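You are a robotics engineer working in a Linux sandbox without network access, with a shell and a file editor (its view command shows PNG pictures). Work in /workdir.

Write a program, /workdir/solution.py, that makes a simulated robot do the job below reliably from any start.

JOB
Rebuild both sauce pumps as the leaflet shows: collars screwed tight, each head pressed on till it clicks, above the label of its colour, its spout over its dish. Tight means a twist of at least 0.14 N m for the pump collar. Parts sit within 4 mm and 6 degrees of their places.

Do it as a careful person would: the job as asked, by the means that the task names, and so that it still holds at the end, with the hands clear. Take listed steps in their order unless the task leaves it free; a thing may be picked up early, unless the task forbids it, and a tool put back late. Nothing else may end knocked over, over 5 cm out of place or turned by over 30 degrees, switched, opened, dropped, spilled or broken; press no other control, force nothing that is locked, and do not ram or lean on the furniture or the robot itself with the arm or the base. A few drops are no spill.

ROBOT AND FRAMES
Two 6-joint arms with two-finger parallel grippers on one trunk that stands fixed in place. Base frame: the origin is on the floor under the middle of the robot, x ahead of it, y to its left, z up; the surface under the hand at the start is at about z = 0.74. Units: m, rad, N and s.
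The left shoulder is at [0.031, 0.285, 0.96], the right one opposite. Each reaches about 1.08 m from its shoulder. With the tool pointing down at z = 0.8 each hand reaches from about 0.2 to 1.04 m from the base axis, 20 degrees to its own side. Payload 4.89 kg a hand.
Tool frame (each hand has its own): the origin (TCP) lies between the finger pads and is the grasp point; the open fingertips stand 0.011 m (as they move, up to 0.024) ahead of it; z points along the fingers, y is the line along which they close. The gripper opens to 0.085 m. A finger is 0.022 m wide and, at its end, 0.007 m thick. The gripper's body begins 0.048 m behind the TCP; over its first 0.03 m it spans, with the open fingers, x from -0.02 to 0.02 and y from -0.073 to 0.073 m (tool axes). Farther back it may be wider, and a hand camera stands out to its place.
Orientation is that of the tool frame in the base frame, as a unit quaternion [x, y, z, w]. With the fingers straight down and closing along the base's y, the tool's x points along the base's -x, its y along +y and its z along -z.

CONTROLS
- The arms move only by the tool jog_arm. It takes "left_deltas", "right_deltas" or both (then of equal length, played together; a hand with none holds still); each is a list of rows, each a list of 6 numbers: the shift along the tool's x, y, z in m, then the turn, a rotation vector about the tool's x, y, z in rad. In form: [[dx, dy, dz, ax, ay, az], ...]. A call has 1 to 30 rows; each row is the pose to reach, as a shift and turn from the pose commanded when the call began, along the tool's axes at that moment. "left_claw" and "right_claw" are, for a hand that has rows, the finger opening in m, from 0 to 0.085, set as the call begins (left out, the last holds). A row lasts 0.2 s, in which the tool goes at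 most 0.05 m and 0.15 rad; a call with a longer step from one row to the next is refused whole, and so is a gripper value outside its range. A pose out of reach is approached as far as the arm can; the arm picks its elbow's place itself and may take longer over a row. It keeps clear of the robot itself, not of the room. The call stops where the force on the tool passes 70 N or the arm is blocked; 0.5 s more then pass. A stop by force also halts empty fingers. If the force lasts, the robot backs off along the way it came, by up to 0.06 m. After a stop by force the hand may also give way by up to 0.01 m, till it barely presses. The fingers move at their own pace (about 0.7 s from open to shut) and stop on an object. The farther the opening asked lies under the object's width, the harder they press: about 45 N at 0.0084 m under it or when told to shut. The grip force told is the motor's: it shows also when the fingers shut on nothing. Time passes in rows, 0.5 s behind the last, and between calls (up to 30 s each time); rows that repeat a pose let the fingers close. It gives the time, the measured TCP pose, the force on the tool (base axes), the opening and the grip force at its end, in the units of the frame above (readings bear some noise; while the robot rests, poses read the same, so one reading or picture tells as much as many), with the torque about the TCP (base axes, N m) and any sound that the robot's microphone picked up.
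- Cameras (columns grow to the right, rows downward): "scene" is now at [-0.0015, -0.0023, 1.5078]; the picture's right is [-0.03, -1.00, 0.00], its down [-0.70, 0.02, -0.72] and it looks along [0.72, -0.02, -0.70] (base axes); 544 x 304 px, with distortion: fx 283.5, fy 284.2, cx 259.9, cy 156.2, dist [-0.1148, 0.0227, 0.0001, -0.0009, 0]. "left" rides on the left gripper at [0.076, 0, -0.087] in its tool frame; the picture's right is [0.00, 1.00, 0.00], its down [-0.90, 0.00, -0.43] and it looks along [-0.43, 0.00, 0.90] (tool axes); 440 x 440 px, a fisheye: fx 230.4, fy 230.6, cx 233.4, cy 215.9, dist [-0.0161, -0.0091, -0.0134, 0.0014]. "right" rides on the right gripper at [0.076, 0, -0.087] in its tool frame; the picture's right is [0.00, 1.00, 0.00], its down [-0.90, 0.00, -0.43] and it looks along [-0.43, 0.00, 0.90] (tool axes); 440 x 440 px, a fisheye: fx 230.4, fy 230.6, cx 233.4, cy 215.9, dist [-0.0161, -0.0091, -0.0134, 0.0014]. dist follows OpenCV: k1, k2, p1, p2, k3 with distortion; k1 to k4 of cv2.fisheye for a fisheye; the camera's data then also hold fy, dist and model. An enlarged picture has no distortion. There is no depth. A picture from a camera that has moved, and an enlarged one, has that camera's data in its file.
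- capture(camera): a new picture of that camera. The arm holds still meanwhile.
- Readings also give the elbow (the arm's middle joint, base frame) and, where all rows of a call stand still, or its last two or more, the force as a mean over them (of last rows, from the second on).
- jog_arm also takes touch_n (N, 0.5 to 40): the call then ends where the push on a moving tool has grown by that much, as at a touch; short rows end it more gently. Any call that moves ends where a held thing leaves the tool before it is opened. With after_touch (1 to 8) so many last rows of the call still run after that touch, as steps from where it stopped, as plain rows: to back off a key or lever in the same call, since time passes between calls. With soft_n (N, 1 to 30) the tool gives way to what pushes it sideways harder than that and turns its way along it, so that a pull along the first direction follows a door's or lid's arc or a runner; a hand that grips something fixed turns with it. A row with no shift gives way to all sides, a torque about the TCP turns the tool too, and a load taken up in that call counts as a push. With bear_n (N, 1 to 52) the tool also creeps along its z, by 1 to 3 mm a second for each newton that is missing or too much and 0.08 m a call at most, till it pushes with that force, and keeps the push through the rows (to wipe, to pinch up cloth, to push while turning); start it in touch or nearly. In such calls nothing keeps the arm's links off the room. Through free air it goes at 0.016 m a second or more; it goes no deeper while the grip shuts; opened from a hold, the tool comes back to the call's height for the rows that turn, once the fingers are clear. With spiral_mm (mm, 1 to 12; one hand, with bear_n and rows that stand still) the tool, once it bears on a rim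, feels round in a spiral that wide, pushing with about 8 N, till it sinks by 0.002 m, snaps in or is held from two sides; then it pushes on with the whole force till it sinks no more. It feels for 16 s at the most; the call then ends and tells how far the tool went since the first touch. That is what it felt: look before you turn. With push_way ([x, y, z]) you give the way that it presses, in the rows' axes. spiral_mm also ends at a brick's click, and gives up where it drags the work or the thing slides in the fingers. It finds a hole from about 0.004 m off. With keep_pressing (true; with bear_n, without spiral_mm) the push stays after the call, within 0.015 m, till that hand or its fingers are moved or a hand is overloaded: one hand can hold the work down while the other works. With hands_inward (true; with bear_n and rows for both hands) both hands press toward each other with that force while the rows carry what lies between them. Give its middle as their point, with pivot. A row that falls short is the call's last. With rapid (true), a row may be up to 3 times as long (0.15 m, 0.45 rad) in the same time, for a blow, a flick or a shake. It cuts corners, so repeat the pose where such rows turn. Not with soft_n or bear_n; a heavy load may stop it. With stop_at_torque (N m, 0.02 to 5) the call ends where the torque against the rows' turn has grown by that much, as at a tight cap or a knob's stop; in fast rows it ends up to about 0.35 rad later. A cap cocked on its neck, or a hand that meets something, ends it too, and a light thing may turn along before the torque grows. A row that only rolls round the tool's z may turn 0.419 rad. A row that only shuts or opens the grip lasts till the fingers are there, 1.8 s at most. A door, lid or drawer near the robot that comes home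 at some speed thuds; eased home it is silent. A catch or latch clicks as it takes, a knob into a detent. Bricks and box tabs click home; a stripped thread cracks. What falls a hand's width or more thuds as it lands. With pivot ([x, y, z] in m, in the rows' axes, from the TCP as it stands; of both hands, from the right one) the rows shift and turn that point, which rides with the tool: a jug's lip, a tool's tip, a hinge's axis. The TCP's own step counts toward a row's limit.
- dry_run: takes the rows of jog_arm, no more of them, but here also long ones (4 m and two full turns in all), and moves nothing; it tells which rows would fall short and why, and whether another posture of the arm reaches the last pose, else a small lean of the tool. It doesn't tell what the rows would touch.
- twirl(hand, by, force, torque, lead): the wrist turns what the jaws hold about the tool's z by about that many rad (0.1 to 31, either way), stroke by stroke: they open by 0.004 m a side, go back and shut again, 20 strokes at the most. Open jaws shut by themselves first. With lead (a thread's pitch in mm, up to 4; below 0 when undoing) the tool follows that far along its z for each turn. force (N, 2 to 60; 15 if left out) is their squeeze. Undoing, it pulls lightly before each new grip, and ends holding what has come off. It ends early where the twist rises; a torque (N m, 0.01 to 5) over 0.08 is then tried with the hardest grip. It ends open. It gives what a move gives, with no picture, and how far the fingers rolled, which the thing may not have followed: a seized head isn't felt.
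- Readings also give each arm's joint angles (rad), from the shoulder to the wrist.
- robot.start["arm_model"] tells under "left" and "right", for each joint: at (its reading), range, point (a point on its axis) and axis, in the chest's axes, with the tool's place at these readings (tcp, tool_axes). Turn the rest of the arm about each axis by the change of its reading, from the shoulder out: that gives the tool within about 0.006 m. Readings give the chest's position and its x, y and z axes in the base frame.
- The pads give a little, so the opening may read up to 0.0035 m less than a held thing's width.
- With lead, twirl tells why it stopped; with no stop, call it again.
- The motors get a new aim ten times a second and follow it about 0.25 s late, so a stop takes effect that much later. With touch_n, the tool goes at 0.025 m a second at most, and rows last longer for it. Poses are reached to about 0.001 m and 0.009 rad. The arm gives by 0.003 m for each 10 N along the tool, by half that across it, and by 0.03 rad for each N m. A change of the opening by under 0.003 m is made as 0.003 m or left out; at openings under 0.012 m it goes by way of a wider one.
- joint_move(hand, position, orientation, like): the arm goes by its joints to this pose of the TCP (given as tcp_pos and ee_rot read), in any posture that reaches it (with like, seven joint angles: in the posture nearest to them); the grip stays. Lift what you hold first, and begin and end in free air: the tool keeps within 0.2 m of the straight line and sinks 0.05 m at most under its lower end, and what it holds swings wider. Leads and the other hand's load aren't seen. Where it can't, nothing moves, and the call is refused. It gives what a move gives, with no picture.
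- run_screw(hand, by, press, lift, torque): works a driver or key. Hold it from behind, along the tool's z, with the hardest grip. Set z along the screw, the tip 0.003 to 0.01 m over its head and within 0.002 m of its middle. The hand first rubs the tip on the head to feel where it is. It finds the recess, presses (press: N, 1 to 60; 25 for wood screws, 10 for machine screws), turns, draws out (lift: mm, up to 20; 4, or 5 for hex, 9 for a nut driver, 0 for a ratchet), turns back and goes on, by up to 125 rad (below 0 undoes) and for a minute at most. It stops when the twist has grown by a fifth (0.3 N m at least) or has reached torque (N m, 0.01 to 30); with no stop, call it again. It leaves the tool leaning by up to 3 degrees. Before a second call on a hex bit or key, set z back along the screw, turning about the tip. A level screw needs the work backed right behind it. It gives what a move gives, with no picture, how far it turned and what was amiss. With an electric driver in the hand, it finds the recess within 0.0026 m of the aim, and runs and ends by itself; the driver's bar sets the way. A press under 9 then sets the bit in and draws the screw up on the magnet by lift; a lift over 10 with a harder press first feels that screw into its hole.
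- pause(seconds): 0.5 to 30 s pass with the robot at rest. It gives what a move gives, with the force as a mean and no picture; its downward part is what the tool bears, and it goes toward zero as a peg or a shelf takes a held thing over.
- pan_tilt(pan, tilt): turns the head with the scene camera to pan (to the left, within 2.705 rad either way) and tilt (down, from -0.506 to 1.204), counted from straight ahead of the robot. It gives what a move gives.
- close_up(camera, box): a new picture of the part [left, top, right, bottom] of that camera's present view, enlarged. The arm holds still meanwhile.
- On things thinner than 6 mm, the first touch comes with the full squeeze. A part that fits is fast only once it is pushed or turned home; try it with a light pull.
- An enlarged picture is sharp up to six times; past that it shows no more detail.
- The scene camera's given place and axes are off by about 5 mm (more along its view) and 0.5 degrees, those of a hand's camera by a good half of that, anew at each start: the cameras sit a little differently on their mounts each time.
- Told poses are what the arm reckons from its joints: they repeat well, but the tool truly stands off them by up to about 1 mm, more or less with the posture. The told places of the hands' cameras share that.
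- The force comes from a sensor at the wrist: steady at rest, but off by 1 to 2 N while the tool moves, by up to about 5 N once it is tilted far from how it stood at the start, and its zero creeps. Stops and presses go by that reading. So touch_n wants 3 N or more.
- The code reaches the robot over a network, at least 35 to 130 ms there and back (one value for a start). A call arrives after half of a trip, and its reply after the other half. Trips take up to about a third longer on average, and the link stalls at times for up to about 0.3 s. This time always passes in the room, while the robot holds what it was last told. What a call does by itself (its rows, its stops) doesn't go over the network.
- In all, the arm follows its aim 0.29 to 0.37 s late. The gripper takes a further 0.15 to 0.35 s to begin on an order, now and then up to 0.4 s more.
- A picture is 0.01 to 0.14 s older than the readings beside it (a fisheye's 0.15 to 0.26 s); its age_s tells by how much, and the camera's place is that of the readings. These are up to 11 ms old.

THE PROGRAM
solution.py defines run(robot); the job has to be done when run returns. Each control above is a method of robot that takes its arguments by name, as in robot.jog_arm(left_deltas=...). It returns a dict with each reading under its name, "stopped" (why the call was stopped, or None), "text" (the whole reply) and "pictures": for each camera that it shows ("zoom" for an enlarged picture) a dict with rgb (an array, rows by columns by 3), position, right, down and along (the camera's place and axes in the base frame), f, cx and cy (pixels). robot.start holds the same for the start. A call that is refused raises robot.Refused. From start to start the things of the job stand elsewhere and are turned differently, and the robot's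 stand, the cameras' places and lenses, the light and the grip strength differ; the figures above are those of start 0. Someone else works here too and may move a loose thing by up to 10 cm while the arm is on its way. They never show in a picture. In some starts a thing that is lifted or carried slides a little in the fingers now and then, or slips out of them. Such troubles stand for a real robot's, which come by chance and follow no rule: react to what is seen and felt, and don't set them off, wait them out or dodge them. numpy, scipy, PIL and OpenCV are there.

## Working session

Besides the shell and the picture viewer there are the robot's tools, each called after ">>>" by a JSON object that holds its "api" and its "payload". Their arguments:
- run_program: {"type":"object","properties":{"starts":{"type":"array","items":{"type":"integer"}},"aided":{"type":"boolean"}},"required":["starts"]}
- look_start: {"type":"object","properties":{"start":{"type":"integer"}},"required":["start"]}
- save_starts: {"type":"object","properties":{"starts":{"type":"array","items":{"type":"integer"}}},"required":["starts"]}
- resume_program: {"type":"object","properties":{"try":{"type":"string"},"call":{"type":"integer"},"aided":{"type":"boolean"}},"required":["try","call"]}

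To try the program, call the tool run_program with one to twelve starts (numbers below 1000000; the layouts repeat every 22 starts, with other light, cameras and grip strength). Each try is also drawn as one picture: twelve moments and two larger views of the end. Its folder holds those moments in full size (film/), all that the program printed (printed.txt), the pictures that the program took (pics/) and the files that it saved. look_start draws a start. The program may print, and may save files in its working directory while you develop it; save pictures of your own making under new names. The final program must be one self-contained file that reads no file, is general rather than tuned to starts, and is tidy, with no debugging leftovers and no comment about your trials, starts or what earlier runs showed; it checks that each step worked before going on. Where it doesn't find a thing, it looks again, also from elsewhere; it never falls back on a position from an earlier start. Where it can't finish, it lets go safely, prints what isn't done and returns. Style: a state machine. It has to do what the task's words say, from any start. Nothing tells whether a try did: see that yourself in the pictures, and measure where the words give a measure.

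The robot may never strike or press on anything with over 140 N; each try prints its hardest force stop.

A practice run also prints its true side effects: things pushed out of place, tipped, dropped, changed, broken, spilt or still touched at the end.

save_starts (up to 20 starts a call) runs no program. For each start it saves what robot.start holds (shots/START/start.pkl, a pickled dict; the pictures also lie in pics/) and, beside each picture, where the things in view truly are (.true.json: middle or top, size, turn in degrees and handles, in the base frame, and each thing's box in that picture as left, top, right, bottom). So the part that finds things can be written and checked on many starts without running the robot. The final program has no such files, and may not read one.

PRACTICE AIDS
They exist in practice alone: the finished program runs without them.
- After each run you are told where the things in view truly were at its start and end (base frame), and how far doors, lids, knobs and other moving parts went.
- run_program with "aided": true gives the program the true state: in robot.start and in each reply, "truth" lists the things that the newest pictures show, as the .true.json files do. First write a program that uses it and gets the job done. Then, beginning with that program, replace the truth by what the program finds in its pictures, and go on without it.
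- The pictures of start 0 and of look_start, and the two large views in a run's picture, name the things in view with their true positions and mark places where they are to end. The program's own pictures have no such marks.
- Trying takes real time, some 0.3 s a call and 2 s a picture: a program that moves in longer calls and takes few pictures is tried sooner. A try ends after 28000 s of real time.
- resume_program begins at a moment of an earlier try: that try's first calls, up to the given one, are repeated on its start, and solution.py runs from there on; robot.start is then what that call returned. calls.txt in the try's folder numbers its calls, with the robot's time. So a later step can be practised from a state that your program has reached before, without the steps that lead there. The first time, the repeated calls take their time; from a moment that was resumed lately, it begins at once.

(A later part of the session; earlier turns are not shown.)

```bash
cd /workdir && grep -n "^PRESS" runs/036_start115/log.txt; n=$(grep -n "^PRESS" runs/036_start115/log.txt | head -1 | cut -d: -f1); sed -n "$((n-32)),\$p" runs/036_start115/log.txt | cut -c1-230 | head -120
```

```text
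781:PRESS 795s (real 851) 
844:PRESS 840s (real 914) 
CARRY 781s (real 830) 
      #336 791s jog_a r n27  [838.3 -70.1 999.8] F [-0.1 -0.5 -0.3] T [0.08 -0.03 0.00] w39.5/36  
    fit403 piston [337] m0.67 n48 d [-0.2 -0.7 0.2] [0.1 -0.3 -0.0] at [841.5 -41.4 95.3] err[-0.7 0.6 0.8] yaw -20.4/-78.0 tilt 0.3/0
    fit404 red head [338] m0.49 n90 d [0.7 0.1 0.5] [-0.0 0.0 0.0] at [840.8 -70.8 206.0] 
    fit405 red head [338] m0.26 n90 d [0.6 0.1 0.5] [0.0 0.0 0.9] at [840.9 -70.8 206.0] 
    fit406 red head [338] m0.25 n93 d [0.6 0.0 0.5] [0.0 0.0 -2.5] at [840.8 -71.2 206.0] 
    fit407 red head [338] m0.47 n93 d [0.9 0.1 0.3] [-0.0 1.3 0.3] at [839.8 -70.4 206.3] 
    fit408 red head [338] m0.25 n93 d [0.8 0.1 0.3] [0.0 1.3 1.0] at [839.9 -70.4 206.2] 
    fit409 red head [338] m0.29 n93 d [0.9 0.0 0.1] [-0.0 1.5 -5.0] at [839.4 -71.1 206.4] 
    fit410 red head [338] m0.48 n93 d [1.0 0.1 0.1] [0.0 1.4 0.3] at [839.6 -70.4 206.4] 
    fit411 red head [338] m0.50 n91 d [0.8 0.0 0.3] [0.0 0.8 6.2] at [840.4 -70.0 206.2] 
    fit412 red head [338] m0.28 n93 d [1.0 -0.0 -0.0] [-0.0 1.9 -4.9] at [839.0 -70.9 206.5] 
    fit413 red head [338] m0.37 n93 d [-5.3 0.1 -8.0] [0.0 2.4 0.2] at [842.8 -71.6 200.5] 
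    fit414 red head [338] m0.30 n102 d [-0.3 0.0 -1.9] [-0.0 -7.2 4.0] at [847.8 -73.1 194.1] 
    fit415 red head [338] m0.28 n95 d [-3.1 0.0 -10.9] [0.0 -3.6 -6.0] at [845.3 -73.5 203.1] 
AIM 791s (real 842) 
      #339 792s jog_a r n3  [839.0 -40.5 989.1] F [-0.1 -0.6 0.4] T [0.11 -0.02 0.00] w39.5/36  
    fit416 red head [340] m0.51 n90 d [0.7 0.1 0.5] [-0.0 0.0 0.1] at [840.7 -41.2 195.3] 
    fit417 red head [340] m0.31 n90 d [0.7 0.0 0.5] [-0.0 0.0 1.1] at [840.8 -41.1 195.2] 
    fit418 red head [340] m0.19 n92 d [0.7 0.0 0.5] [-0.0 0.0 -1.6] at [840.7 -41.4 195.3] 
    fit419 red head [340] m0.53 n93 d [0.9 0.0 0.1] [-0.0 1.3 0.3] at [839.6 -40.8 195.6] 
    fit420 red head [340] m0.29 n90 d [0.8 0.0 0.4] [0.0 1.0 1.3] at [840.0 -40.8 195.4] 
    fit421 red head [340] m0.30 n94 d [1.0 0.0 0.1] [-0.0 1.3 -2.3] at [839.5 -41.0 195.6] 
    fit422 red head [340] m0.54 n92 d [1.1 0.0 -0.1] [0.0 1.8 0.4] at [839.1 -40.6 195.8] 
    fit423 red head [340] m0.44 n90 d [0.5 0.1 0.8] [-0.0 0.3 5.8] at [841.0 -40.6 195.0] 
    fit424 red head [340] m0.55 n93 d [1.2 0.1 -0.3] [-0.1 2.2 -5.7] at [838.5 -41.0 196.0] 
    fit425 red head [340] m0.28 n97 d [-6.5 0.1 -5.2] [-0.1 2.8 0.0] at [844.0 -42.3 187.2] 
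    fit426 red head [340] m0.24 n105 d [-1.6 -0.0 1.4] [0.0 -4.9 4.0] at [847.5 -43.4 179.9] 
    fit427 red head [340] m0.31 n93 d [-2.7 0.1 -12.0] [-0.0 -1.8 -5.8] at [843.3 -43.0 193.2] 
    fit428 piston [337, 340] m0.61 n56 d [0.0 0.0 0.2] [0.1 -0.3 0.0] at [841.6 -41.4 95.2] err[-0.6 0.6 0.7] yaw -20.4/-78.0 tilt 0.4/0
INSERT 792s (real 845) 
      #341 795s jog_a r n6 {'touch_n': 6.0} [839.1 -40.6 971.0] F [-0.4 -0.2 1.4] T [0.05 -0.07 0.00] w39.5/36 stopped in row 6 (right hand): the force on the tool changed 
PRESS 795s (real 851) 
      #342 797s jog_a r n6  [839.8 -40.1 970.9] F [-0.5 -0.6 17.3] T [-0.02 0.02 -0.01] w39.5/36  
      #343 798s jog_a r n5  [840.4 -40.7 968.6] F [-2.5 -0.7 25.3] T [0.06 0.03 0.01] w39.5/36  
      #344 800s jog_a r n6  [840.6 -40.7 966.9] F [-3.0 -1.3 37.9] T [0.04 0.10 0.01] w39.5/36  
      #345 802s jog_a r n5  [842.2 -40.3 960.6] F [0.4 0.0 37.5] T [0.07 -0.09 0.02] w39.5/35  
      #346 804s jog_a r n5  [842.0 -40.3 960.5] F [0.8 0.7 24.4] T [0.11 -0.18 0.00] w39.5/35  
      #347 806s jog_a r n7  [841.1 -40.6 960.4] F [2.4 1.7 8.6] T [0.16 -0.26 0.00] w39.5/34  
RELEASE 806s (real 879) 
      #348 808s jog_a r n1 {'right_claw': 0.052000000000000005} [841.1 -40.6 960.4] F [-0.1 0.0 1.3] T [0.02 0.01 -0.01] w52.1/0  
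      #349 809s jog_a r n4  [832.0 -37.7 1005.3] F [-0.1 -0.7 0.8] T [0.11 -0.01 -0.01] w52.1/0  
      #350 810s jog_a r n3  [833.0 -37.9 1009.2] F [0.2 0.0 0.2] T [0.00 0.02 -0.02] w52.1/0  
INSPECT 810s (real 883) 
    fit429 red head [351] m0.46 n118 d [1.2 -1.2 4.8] [-2.8 2.2 -0.0] at [844.9 -42.1 170.0] 
    fit430 red head [351] m0.48 n117 d [2.1 3.2 4.2] [-3.0 1.8 -6.3] at [845.2 -42.3 169.8] 
    fit431 red head [351] m0.47 n118 d [0.8 -5.9 5.3] [-3.0 2.6 6.2] at [844.7 -42.2 170.1] 
      #352 813s jog_a r n7  [837.4 -138.3 1093.7] F [0.9 1.6 0.1] T [-0.20 0.12 0.04] w52.1/0  
    fit432 red head [351, 353] m0.59 n229 d [-2.7 0.2 10.1] [-3.1 6.3 -1.1] at [840.8 -41.7 172.3] 
    fit433 red head [351, 353] m0.60 n229 d [-2.0 4.7 9.9] [-3.5 6.3 -7.4] at [840.7 -41.8 172.3] 
    fit434 red head [351, 353] m0.60 n229 d [-2.9 -4.4 10.3] [-2.8 6.4 5.2] at [840.8 -41.6 172.4] 
CHOOSE 813s (real 886) 
APPROACH 813s (real 886) cream head left pitch -10 at [646 432 740] -> cream head of the left pump [852 70 917] cost 0.45
      #354 814s jog_a l n1 {'left_claw': 0.052000000000000005} [450.2 619.0 1120.2] F [0.0 -0.1 -0.2] T [0.02 0.01 0.00] w52.1/0  
      #355 818s jog_a r n17  [450.0 -619.8 1119.0] F [-0.1 -0.1 0.3] T [0.02 -0.02 -0.01] w52.1/0  
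      #356 821s jog_a l n11  [634.1 433.6 841.6] F [-0.3 -0.1 0.7] T [0.00 -0.01 0.00] w52.1/0  
    fit435 cream head [357] m0.51 n119 d [-0.9 0.0 1.2] [0.8 1.4 0.3] at [645.3 431.7 1.0] err[-0.2 0.4 1.1] yaw -20.8/-21.0 tilt 1.0/0
    fit436 cream head [357] m0.32 n117 d [-2.3 0.9 0.9] [1.1 1.3 -1.8] at [645.4 431.9 0.9] err[2.7 -0.5 0.7] yaw -16.6/-21.0 tilt 1.0/0
    fit437 cream head [357] m0.38 n118 d [-0.6 -0.1 1.1] [0.8 1.4 0.8] at [645.3 431.8 1.0] err[-4.1 2.1 1.1] yaw -26.6/-21.0 tilt 1.0/0
GRIP 821s (real 891) 
      #358 825s jog_a l n9 {'touch_n': 6.0} [644.0 431.9 794.4] F [-0.5 -0.1 0.7] T [0.01 -0.05 0.01] w52.1/0  
      #359 826s jog_a l n1 {'left_claw': 0.03} [644.1 432.0 794.4] F [-0.2 0.0 0.4] T [0.04 -0.02 0.01] w39.1/34  
      #360 828s jog_a l n4  [671.5 431.9 829.4] F [-0.5 0.4 -0.5] T [-0.05 -0.06 -0.02] w39.1/34  
CARRY 828s (real 894) 
      #361 836s jog_a l n28  [822.3 72.7 998.7] F [0.4 0.1 -0.5] T [0.00 0.08 -0.01] w39.1/33  
    fit438 piston [362] m0.52 n49 d [-0.3 0.9 0.1] [-0.1 0.0 -0.0] at [852.7 69.3 95.1] err[-0.3 0.4 0.6] yaw 24.6/-7.0 tilt 0.1/0
    fit439 cream head [363] m0.42 n87 d [0.8 0.0 0.5] [-0.0 -0.0 0.0] at [822.6 71.0 204.8] err[-0.2 0.9 0.9] yaw -95.2/-95.0 tilt 0.2/1
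    fit440 cream head [363] m0.27 n87 d [0.8 0.0 0.5] [-0.0 -0.0 -0.4] at [822.6 71.0 204.8] err[-0.3 -4.1 1.0] yaw -88.5/-95.0 tilt 0.2/1
    fit441 cream head [363] m0.27 n87 d [0.7 0.0 0.5] [0.0 -0.0 0.2] at [822.6 70.9 204.8] err[0.6 5.5 0.9] yaw -101.7/-95.0 tilt 0.2/1
    fit442 cream head [363] m0.42 n88 d [0.9 0.1 0.6] [-0.0 -0.5 -0.1] at [822.7 70.8 204.8] err[-0.1 0.7 0.8] yaw -95.1/-95.0 tilt 0.5/1
    fit443 cream head [363] m0.38 n87 d [0.9 -0.0 0.7] [-0.0 -0.6 5.2] at [823.2 70.8 204.6] err[-0.0 -0.1 0.0] yaw -94.0/-95.0 tilt 1.0/1
    fit444 cream head [363] m0.30 n88 d [0.8 0.1 0.6] [-0.0 -0.4 -5.5] at [822.2 70.7 204.7] err[-0.2 1.3 1.4] yaw -96.0/-95.0 tilt 1.2/1
    fit445 cream head [363] m0.42 n88 d [0.9 0.1 0.5] [-0.0 -0.5 -0.0] at [822.7 70.8 204.8] err[-0.1 0.8 0.8] yaw -95.1/-95.0 tilt 0.6/1
    fit446 cream head [363] m0.40 n87 d [0.8 -0.0 0.8] [-0.0 -0.7 5.2] at [823.2 70.6 204.6] err[-0.0 -0.2 -0.1] yaw -94.0/-95.0 tilt 1.1/1
    fit447 cream head [363] m0.27 n88 d [0.7 0.1 0.8] [-0.0 -0.6 -5.5] at [822.2 70.5 204.6] err[-0.2 1.2 1.2] yaw -96.1/-95.0 tilt 1.2/1
    fit448 cream head [363] m0.21 n90 d [-5.7 -0.0 -6.0] [0.0 0.4 -0.7] at [823.2 66.1 197.3] err[0.5 -4.7 -6.3] yaw -94.5/-95.0 tilt 0.5/1
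    fit449 cream head [363] m0.24 n89 d [-5.4 0.1 -6.3] [-0.1 0.1 4.3] at [824.3 66.4 197.6] err[1.1 -5.4 -6.9] yaw -93.1/-95.0 tilt 0.7/1
    fit450 cream head [363] m0.09 n100 d [-0.7 -0.0 -0.5] [0.1 0.9 -5.0] at [821.8 70.4 191.0] err[-0.4 0.9 -12.0] yaw -96.6/-95.0 tilt 1.4/1
AIM 836s (real 904) 
      #364 838s jog_a l n3  [852.3 72.0 988.7] F [0.0 0.1 -0.5] T [-0.02 0.01 0.00] w39.1/33  
    fit451 cream head [365] m0.44 n87 d [0.8 -0.0 0.5] [0.0 -0.0 0.1] at [853.0 70.2 194.9] err[0.1 0.4 0.7] yaw -95.7/-95.0 tilt 0.4/1
    fit452 cream head [365] m0.26 n87 d [0.9 -0.0 0.4] [0.0 -0.0 -0.4] at [853.0 70.2 195.0] err[-0.1 -4.5 0.8] yaw -88.9/-95.0 tilt 0.3/1
    fit453 cream head [365] m0.28 n87 d [0.7 0.0 0.5] [-0.0 -0.0 0.1] at [853.1 70.1 194.9] err[0.9 4.8 0.7] yaw -102.0/-95.0 tilt 0.4/1
    fit454 cream head [365] m0.42 n88 d [0.9 0.0 0.5] [-0.0 -0.3 -0.0] at [853.1 70.1 194.9] err[0.1 0.3 0.6] yaw -95.6/-95.0 tilt 0.5/1
    fit455 cream head [365] m0.36 n87 d [0.9 -0.1 0.6] [-0.0 -0.7 5.3] at [853.7 69.9 194.8] err[0.3 -0.6 -0.3] yaw -94.6/-95.0 tilt 1.5/1
    fit456 cream head [365] m0.38 n88 d [0.8 0.1 0.6] [-0.0 -0.6 -5.5] at [852.6 69.7 194.8] err[0.1 0.8 1.0] yaw -96.5/-95.0 tilt 0.9/1
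    fit457 cream head [365] m0.45 n88 d [1.0 0.0 0.4] [0.0 -0.4 -0.1] at [853.1 70.1 195.0] err[0.1 0.3 0.6] yaw -95.6/-95.0 tilt 0.6/1
    fit458 cream head [365] m0.34 n99 d [9.1 -0.1 -5.4] [-0.0 -10.6 2.9] at [852.7 72.2 200.0] err[-1.1 3.9 3.7] yaw -92.5/-95.0 tilt 10.8/1
    fit459 cream head [365] m0.38 n88 d [0.9 0.1 0.6] [0.0 -0.8 -5.6] at [852.6 69.7 194.8] err[0.0 0.8 1.1] yaw -96.5/-95.0 tilt 1.1/1
    fit460 cream head [365] m0.18 n93 d [-6.0 -0.1 -5.3] [0.1 -0.3 -0.3] at [853.7 64.3 186.8] err[0.8 -5.7 -7.4] yaw -95.3/-95.0 tilt 0.4/1
    fit461 cream head [365] m0.19 n98 d [0.2 0.0 -2.5] [-0.0 -7.1 0.7] at [854.3 63.6 183.4] err[0.6 -7.6 -12.0] yaw -90.2/-95.0 tilt 7.3/1
    fit462 cream head [365] m0.21 n99 d [-1.2 0.0 0.6] [0.1 1.4 -5.2] at [852.3 69.4 180.2] err[-0.0 -0.1 -13.1] yaw -96.9/-95.0 tilt 1.4/1
    fit463 piston [362, 365] m0.51 n61 d [0.0 -0.0 0.1] [-0.1 0.0 0.0] at [852.7 69.4 95.1] err[-0.3 0.4 0.6] yaw 24.6/-7.0 tilt 0.1/0
INSERT 838s (real 908) 
      #366 840s jog_a l n6 {'touch_n': 6.0} [852.4 71.2 971.0] F [0.1 0.4 0.8] T [0.00 0.10 -0.02] w39.1/34 stopped in row 6 (left hand): the force on the tool changed  
PRESS 840s (real 914) 
      #367 842s jog_a l n6  [852.2 70.8 969.0] F [-1.1 2.4 12.9] T [0.07 0.16 -0.02] w39.1/33  
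      #368 844s jog_a l n6  [852.3 70.6 964.2] F [-2.3 2.7 21.8] T [0.02 0.18 -0.01] w39.1/33  ['heard: snap']
      #369 845s jog_a l n2  [852.3 70.5 964.2] F [-2.0 2.5 21.7] T [0.01 0.21 -0.01] w39.1/34  
      #370 847s jog_a l n6  [852.6 70.7 964.3] F [0.0 0.2 4.7] T [-0.08 0.04 0.00] w39.1/34  
RELEASE 847s (real 931) 
      #371 849s jog_a l n1 {'left_claw': 0.052000000000000005} [852.7 70.7 964.3] F [0.4 0.3 -0.2] T [-0.03 0.06 -0.01] w52.1/0  
      #372 850s jog_a l n4  [851.4 79.2 1011.0] F [0.3 0.3 -0.3] T [-0.04 0.04 -0.03] w52.1/0  
INSPECT 850s (real 935) 
    fit464 cream head [373] m0.43 n118 d [0.0 0.6 -0.4] [0.8 -0.5 0.5] at [852.8 69.5 170.4] err[-0.2 0.0 0.2] yaw -95.2/-95.0 tilt 0.7/0
    fit465 cream head [373] m0.42 n115 d [0.8 4.8 -0.6] [0.4 -0.6 -5.7] at [852.9 69.2 170.3] err[-0.1 -0.1 -0.1] yaw -95.1/-95.0 tilt 0.6/0
    fit466 cream head [373] m0.41 n117 d [-0.8 -3.4 0.4] [1.0 0.4 6.1] at [852.2 69.6 170.5] err[-0.3 0.6 1.0] yaw -95.8/-95.0 tilt 0.9/0
      #374 853s jog_a l n7  [746.1 -15.6 1105.2] F [-0.7 0.3 0.5] T [-0.05 -0.07 -0.02] w52.1/0  
    fit467 cream head [373, 375] m0.44 n229 d [0.5 -0.1 -1.4] [1.2 -0.7 0.5] at [853.3 68.8 169.5] err[0.2 -0.8 -0.8] yaw -95.1/-95.0 tilt 1.2/0
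    fit468 cream head [373, 375] m0.44 n229 d [1.1 4.3 -1.4] [1.1 -0.7 -5.8] at [853.3 68.7 169.5] err[0.2 -0.8 -0.9] yaw -95.1/-95.0 tilt 1.0/0
    fit469 cream head [373, 375] m0.45 n230 d [0.3 -4.6 -1.4] [1.5 -0.8 6.8] at [853.3 69.0 169.6] err[0.2 -0.8 -0.8] yaw -95.1/-95.0 tilt 1.4/0
CHOOSE 853s (real 938) 
FINISH 853s (real 938) 
      #376 857s jog_a l n18  [451.6 620.9 1122.9] F [0.1 -0.1 -0.5] T [0.01 0.02 0.01] w52.1/0  
```

```bash
cd /workdir && head -90 runs/036_start116/log.txt | cut -c1-230
```

```text
CALIBRATE 0s (real 0) 
    fit0 pads [2, 3, 7, 8] m0.74 n304 d [0.1 -1.6 4.5] [0.0 0.0 -0.0] at [-0.5 0.2 -735.2] 
    fit1 pads [2, 3, 7, 8] m0.75 n304 d [-0.0 0.0 -0.0] [-0.1 -0.0 -0.0] at [-0.5 0.2 -735.2] 
    fit2 pads [4, 5, 9, 10] m0.24 n304 d [-0.4 3.8 0.5] [-0.1 -0.0 0.0] at [-3.7 -0.4 -741.3] 
    fit3 pads [4, 5, 9, 10] m0.24 n304 d [-0.0 0.0 -0.0] [0.0 -0.0 0.1] at [-3.7 -0.4 -741.3] 
SURVEY 4s (real 6) 
  found: red head [662 -389 762] 0.52 FALSE; cream head [622 397 757] 0.53 lying | true: cream pump head [621 399 753] tilt 75
CHOOSE 17s (real 35) 
APPROACH 17s (real 36) stand left pitch 0 at [844 39 740] -> None [804 29 740] cost 0.25
      #35 35s jog_a l n1 {'left_claw': 0.032} [871.3 619.1 1065.6] F [0.5 0.0 0.2] T [0.00 0.09 0.03] w31.5/0  
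      #36 39s jog_a r n18  [450.6 -620.0 1119.9] F [0.0 0.0 0.1] T [-0.02 0.03 0.01] w85.1/0  
      #37 43s jog_a l n16  [852.9 38.1 895.8] F [0.9 0.7 1.1] T [-0.09 0.13 0.02] w31.5/0  
    fit4 stand [38] m0.42 n201 d [-0.7 0.8 -1.1] [-0.0 -0.0 0.3] at [843.0 39.8 -1.2] err[-0.0 -0.2 -0.7] yaw -94.9/-95.0 tilt 0.1/0
GRIP 43s (real 47) 
      #39 47s jog_a l n8 {'touch_n': 6.0} [853.1 38.6 845.9] F [0.3 0.2 0.3] T [-0.04 0.04 0.01] w31.5/0  
      #40 48s jog_a l n1 {'left_claw': 0.01} [853.1 38.6 845.9] F [1.0 -0.2 1.0] T [0.00 0.38 0.01] w20.0/42  
SLIDE 48s (real 49) 
      #41 50s jog_a l n7  [811.7 29.4 841.8] F [9.1 6.2 -1.2] T [0.01 -0.13 0.20] w20.0/41  
      #42 52s jog_a l n1 {'left_claw': 0.032} [811.7 29.4 841.8] F [1.0 1.2 -0.7] T [-0.15 0.14 0.01] w31.5/0  
      #43 54s jog_a l n4  [809.3 26.0 895.0] F [1.4 -0.3 0.1] T [0.06 0.19 0.00] w31.5/0  
      #44 55s jog_a l n3  [811.3 29.8 892.2] F [0.8 0.0 -0.3] T [0.01 0.10 0.02] w31.5/0  
SURVEY 55s (real 54) 
  found: red head [662 -389 762] 0.56 FALSE; cream head [623 396 757] 0.54 lying | true: cream pump head [621 399 753] tilt 75
CHOOSE 75s (real 86) 
READ_LABELS 75s (real 86) 
      #70 95s jog_a r n19  [451.4 -621.8 1120.4] F [0.2 -0.1 -0.2] T [0.01 0.05 0.00] w85.1/0  
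      #71 99s jog_a l n17  [730.4 36.8 994.8] F [0.7 0.2 0.0] T [-0.04 0.10 0.01] w31.5/0  
    fit5 stand [72] m0.48 n204 d [0.4 0.5 -0.7] [-0.0 -0.0 0.2] at [808.9 29.7 -1.0] err[0.9 -0.3 -0.5] yaw -94.3/-95.0 tilt 0.0/0
CHOOSE 99s (real 96) 
APPROACH 99s (real 96) dish right pitch 0 at [573 255 739] -> dish of the left pump [747 91 751] cost 0.16
      #73 101s jog_a r n1 {'right_claw': 0.064} [451.8 -621.3 1120.7] F [0.3 0.1 0.5] T [-0.02 0.06 0.01] w64.4/0  
      #74 105s jog_a l n17  [450.4 619.3 1121.5] F [1.2 0.6 0.0] T [-0.08 0.15 0.01] w31.5/0  
      #75 110s jog_a r n24  [575.9 254.2 815.7] F [-0.1 -0.4 0.0] T [0.06 -0.03 0.02] w64.4/0  
    fit6 dish [76] m0.08 n118 d [-5.2 0.1 -1.4] [0.2 0.3 0.0] at [568.0 255.0 -2.2] err[-5.0 -1.0 -1.7] yaw 0.0/60.0 tilt 0.3/0
      #77 112s jog_a r n6  [654.2 222.5 895.3] F [0.1 0.8 0.0] T [-0.10 0.02 0.03] w64.4/0  
    fit7 dish [76, 78] m0.39 n232 d [-1.5 1.0 -7.4] [-0.6 0.7 0.0] at [571.8 255.9 -8.2] err[-1.1 -0.0 -7.7] yaw -0.0/60.0 tilt 1.0/0
      #79 115s jog_a r n6  [573.6 256.9 808.0] F [0.1 -0.1 0.0] T [0.01 0.03 0.00] w64.4/0  
GRIP 115s (real 105) 
      #80 118s jog_a r n8 {'touch_n': 6.0} [571.3 256.1 758.6] F [-0.2 -0.2 0.7] T [0.02 0.01 0.03] w64.4/0  
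      #81 120s jog_a r n1 {'right_claw': 0.042} [571.5 256.9 761.2] F [-0.9 0.9 5.5] T [0.16 0.01 0.01] w51.5/42  
      #82 122s jog_a r n3  [571.5 256.7 793.7] F [-0.2 -0.7 -0.3] T [0.10 -0.04 -0.01] w51.5/41  
CARRY 122s (real 109) 
      #83 130s jog_a r n30  [717.3 90.1 828.8] F [-0.1 0.2 -0.5] T [-0.03 0.01 0.01] w50.8/38  
      #84 132s jog_a r n4  [716.0 90.3 893.6] F [-0.3 -0.3 -0.5] T [0.06 -0.04 0.00] w50.8/38  
    fit8 stand [85] m0.22 n165 d [3.3 2.0 -0.3] [0.0 0.0 -0.2] at [810.4 26.0 -0.4] err[2.4 -4.0 0.1] yaw -94.5/-95.0 tilt 0.0/0
      #86 133s jog_a r n3  [716.0 121.2 922.8] F [0.1 -0.1 -0.3] T [0.01 0.01 -0.01] w50.8/38  
    fit9 stand [85, 87] m0.15 n335 d [1.6 0.9 -0.1] [0.0 0.0 0.0] at [809.7 28.1 -0.1] err[1.6 -1.9 0.4] yaw -94.3/-95.0 tilt 0.0/0
      #88 135s jog_a r n4  [718.0 60.5 923.4] F [-0.4 -0.1 -0.5] T [0.01 -0.03 0.01] w50.8/38  
    fit10 stand [85, 87, 89] m0.15 n497 d [3.2 1.4 -0.3] [0.0 0.0 -0.3] at [809.7 26.2 -0.3] err[1.7 -3.9 0.2] yaw -94.6/-95.0 tilt 0.0/0
  !! TROUBLE Trouble('the place for the dish of the left pump is not to be seen')
  ?? SETBACK the place for the dish of the left pump is not to be seen.
RECOVER 135s (real 121) dish right pitch 0 at [572 256 732] -> dish of the left pump [747 91 751] cost 0.16
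      #90 136s pause r n0 {'seconds': 1.0} [718.0 60.4 923.4] F [-0.3 0.0 -0.6] T [-0.01 -0.03 0.01] w50.8/38  
CARRY 136s (real 122) 
AIM 136s (real 122) 
      #91 145s jog_a r n30  [596.5 247.4 801.8] F [0.5 -0.3 -0.6] T [0.08 0.07 0.01] w50.8/37  
      #92 147s jog_a r n6  [571.6 256.4 780.3] F [-0.1 -0.4 0.2] T [0.06 0.01 0.02] w50.8/38  
    fit11 dish [93] m0.32 n108 d [0.7 0.0 0.1] [-0.0 -0.0 -0.0] at [570.7 256.0 13.5] err[-2.3 0.1 -5.0] yaw 0.2/66.0 tilt 0.9/1
    fit12 dish [93] m0.64 n108 d [-1.4 -0.1 4.5] [0.0 -0.1 0.0] at [572.7 255.9 9.1] err[-0.2 0.0 -9.4] yaw 0.2/66.0 tilt 0.8/1
    fit13 dish [93] m0.65 n108 d [-1.5 -0.1 4.7] [0.0 -0.3 0.0] at [572.9 255.9 8.9] err[-0.1 0.0 -9.6] yaw 0.2/66.0 tilt 0.7/1
    fit14 dish [93] m0.64 n108 d [-1.4 -0.2 -10.2] [0.0 -0.5 0.0] at [573.1 255.9 8.7] err[0.1 0.0 -9.8] yaw 0.2/66.0 tilt 0.7/1
AIM 147s (real 132) 
      #94 148s jog_a r n3  [570.8 256.1 784.8] F [0.1 -0.7 -0.1] T [0.14 0.04 0.00] w50.8/38  
    fit15 dish [95] m0.64 n108 d [-0.0 -0.0 0.0] [-0.0 -0.0 0.0] at [571.9 255.8 13.8] err[-0.0 -0.1 -9.7] yaw 0.2/66.0 tilt 0.8/1
    fit16 dish [95] m0.64 n108 d [-1.4 -0.1 4.5] [-0.0 -0.2 -0.0] at [571.8 255.8 13.9] err[-0.1 -0.1 -9.6] yaw 0.2/66.0 tilt 0.8/1
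    fit17 dish [95] m0.65 n108 d [-1.5 -0.1 4.6] [-0.0 -0.3 -0.0] at [572.0 255.8 13.8] err[0.0 -0.1 -9.7] yaw 0.2/66.0 tilt 0.8/1
    fit18 dish [95] m0.64 n108 d [-1.3 -0.2 -10.2] [0.0 -0.4 0.0] at [572.1 255.8 13.6] err[0.2 -0.1 -9.9] yaw 0.2/66.0 tilt 0.8/1
INSERT 148s (real 133) 
      #96 151s jog_a r n6 {'touch_n': 6.0} [570.7 256.5 761.8] F [-0.1 -0.2 0.9] T [0.07 -0.03 0.02] w50.8/38 stopped in row 6 (right hand): the force on the tool changed 
RELEASE 151s (real 135) 
      #97 152s jog_a r n1 {'right_claw': 0.064} [570.7 256.5 761.7] F [0.0 -0.3 0.1] T [0.07 -0.01 0.01] w64.4/0  
      #98 154s jog_a r n4  [572.1 256.9 811.7] F [-0.2 -0.6 -0.3] T [0.09 -0.02 -0.01] w64.4/0  
INSPECT 154s (real 136) 
    fit19 dish [99] m0.67 n119 d [0.2 0.3 -0.8] [0.6 -0.4 0.0] at [571.8 256.4 -10.0] err[-1.2 0.4 -9.5] yaw -0.3/67.0 tilt 0.5/0
CHOOSE 154s (real 137) 
APPROACH 154s (real 137) dish right pitch 0 at [572 256 730] -> dish of the left pump [747 91 751] cost 0.15
      #100 156s jog_a r n4  [572.1 256.8 806.2] F [-0.2 -0.4 0.1] T [0.07 -0.04 0.00] w64.4/0  
    fit20 dish [101] m0.70 n119 d [0.2 -0.1 -0.0] [-0.1 -0.2 -0.0] at [572.0 256.3 -10.0] err[-0.9 0.3 -9.5] yaw -0.3/67.0 tilt 0.4/0
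GRIP 156s (real 138) 
      #102 159s jog_a r n9 {'touch_n': 6.0} [572.8 256.6 758.1] F [-0.6 -0.1 2.9] T [0.00 -0.10 0.00] w64.4/0  
      #103 161s jog_a r n1 {'right_claw': 0.042} [573.1 256.8 760.9] F [-0.8 -2.5 8.8] T [0.04 -0.08 0.00] w52.0/33  
      #104 162s jog_a r n3  [572.4 256.5 792.0] F [0.2 -0.2 -0.4] T [0.04 0.03 -0.01] w52.0/34  
CARRY 162s (real 141) 
      #105 170s jog_a r n30  [717.1 90.3 892.7] F [0.4 -0.2 -0.1] T [0.04 0.04 -0.01] w52.0/34  
      #106 172s jog_a r n2  [717.5 90.3 893.8] F [0.0 -0.5 -0.3] T [0.10 0.01 -0.01] w52.0/34  
    fit21 stand [107] m0.20 n163 d [3.2 1.8 -0.2] [0.0 0.0 -0.3] at [810.1 26.2 -0.3] err[2.1 -3.9 0.2] yaw -94.6/-95.0 tilt 0.0/0
      #108 173s jog_a r n3  [716.4 120.8 923.0] F [-0.1 -0.6 -0.1] T [0.08 -0.03 0.00] w52.0/34  
    fit22 stand [107, 109] m0.14 n335 d [1.3 1.3 -0.1] [0.0 0.0 -0.1] at [809.9 28.2 -0.1] err[1.9 -1.8 0.4] yaw -94.4/-95.0 tilt 0.0/0
      #110 175s jog_a r n4  [716.9 60.7 923.3] F [0.2 -0.2 0.2] T [0.04 0.04 -0.02] w52.0/34  
    fit23 stand [107, 109, 111] m0.13 n496 d [3.2 1.4 -0.2] [0.0 0.0 -0.3] at [809.7 26.1 -0.2] err[1.7 -3.9 0.3] yaw -94.6/-95.0 tilt 0.0/0
```

```bash
cd /workdir && ls && wc -l src/*.py && cat build.sh && ls dev runs | head -120
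```

```text
bak
build.sh
dev
lay.py
pics
runs
shots
solution.py
src
start0
   114 src/a_geom.py
   130 src/b_solids.py
    87 src/c_shapes.py
   111 src/c_zgripper.py
   146 src/d_vision.py
    73 src/e_kinds.py
   286 src/f_search.py
   589 src/g_plan.py
   115 src/h_rig.py
   616 src/i_job.py
  2267 total
#!/bin/bash
# build.sh [dev]  -> solution.py
cd /workdir
python3 - "$@" <<'P'
import glob,sys
parts=[open(f).read().strip('\n') for f in sorted(glob.glob('src/*.py'))]
s='\n\n\n'.join(parts)+'\n'
if 'dev' in sys.argv: s+=open('dev/tail.py').read().replace('@OPT@','dict(%s)'%','.join(sys.argv[2:]))
open('solution.py','w').write(s); compile(s,'solution.py','exec'); print(len(s.split('\n')),'lines')
P
dev:
aimstat.py
at.py
bar.py
barshow.py
barsum.py
base.py
behind.py
behind2.py
behind3.py
bores.py
calib.pkl
calib.py
calibf.pkl
collarflip.py
det.py
det_0.pkl
det_1.pkl
det_10.pkl
det_11.pkl
det_12.pkl
det_13.pkl
det_14.pkl
det_15.pkl
det_16.pkl
det_17.pkl
det_18.pkl
det_19.pkl
det_2.pkl
det_3.pkl
det_4.pkl
det_5.pkl
det_6.pkl
det_7.pkl
det_8.pkl
det_9.pkl
detall.sh
detsum.py
dims.py
dirm.py
dishchk.py
dishmock.py
end030.txt
endcheck.py
ex1.py
ex2.py
ex3.py
ex4.py
ex5.py
ex6.py
flipall.py
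fs.py
headloc.py
headsurv.py
headturn.py
headwrong.py
headyaw.py
lg.sh
lib.py
mem.py
mock.py
mockany.py
mocklie.py
mont.py
ortho.py
pl.py
press.py
reach.py
ride.py
rig0.py
sc.py
seq.py
sf.py
showdet.py
slid.py
spr.py
spr2.py
spr3.py
springs.pkl
srch.py
stats.py
sub.py
sv.py
t1.py
t2.py
t3.py
t4.py
t5.py
t6.py
tail.py
tl.sh
v.py
why131.py
why21.py
whylie.py
wrap.py

runs:
002_start1
003_start0
004_start1
005_start1
006_start1
007_start1
008_start1
009_start1
009_start2
009_start5
009_start6
010_start0
010_start1
010_start2
010_start3
010_start4
010_start5
010_start6
010_start7
010_start8
010_start9
011_start10
```

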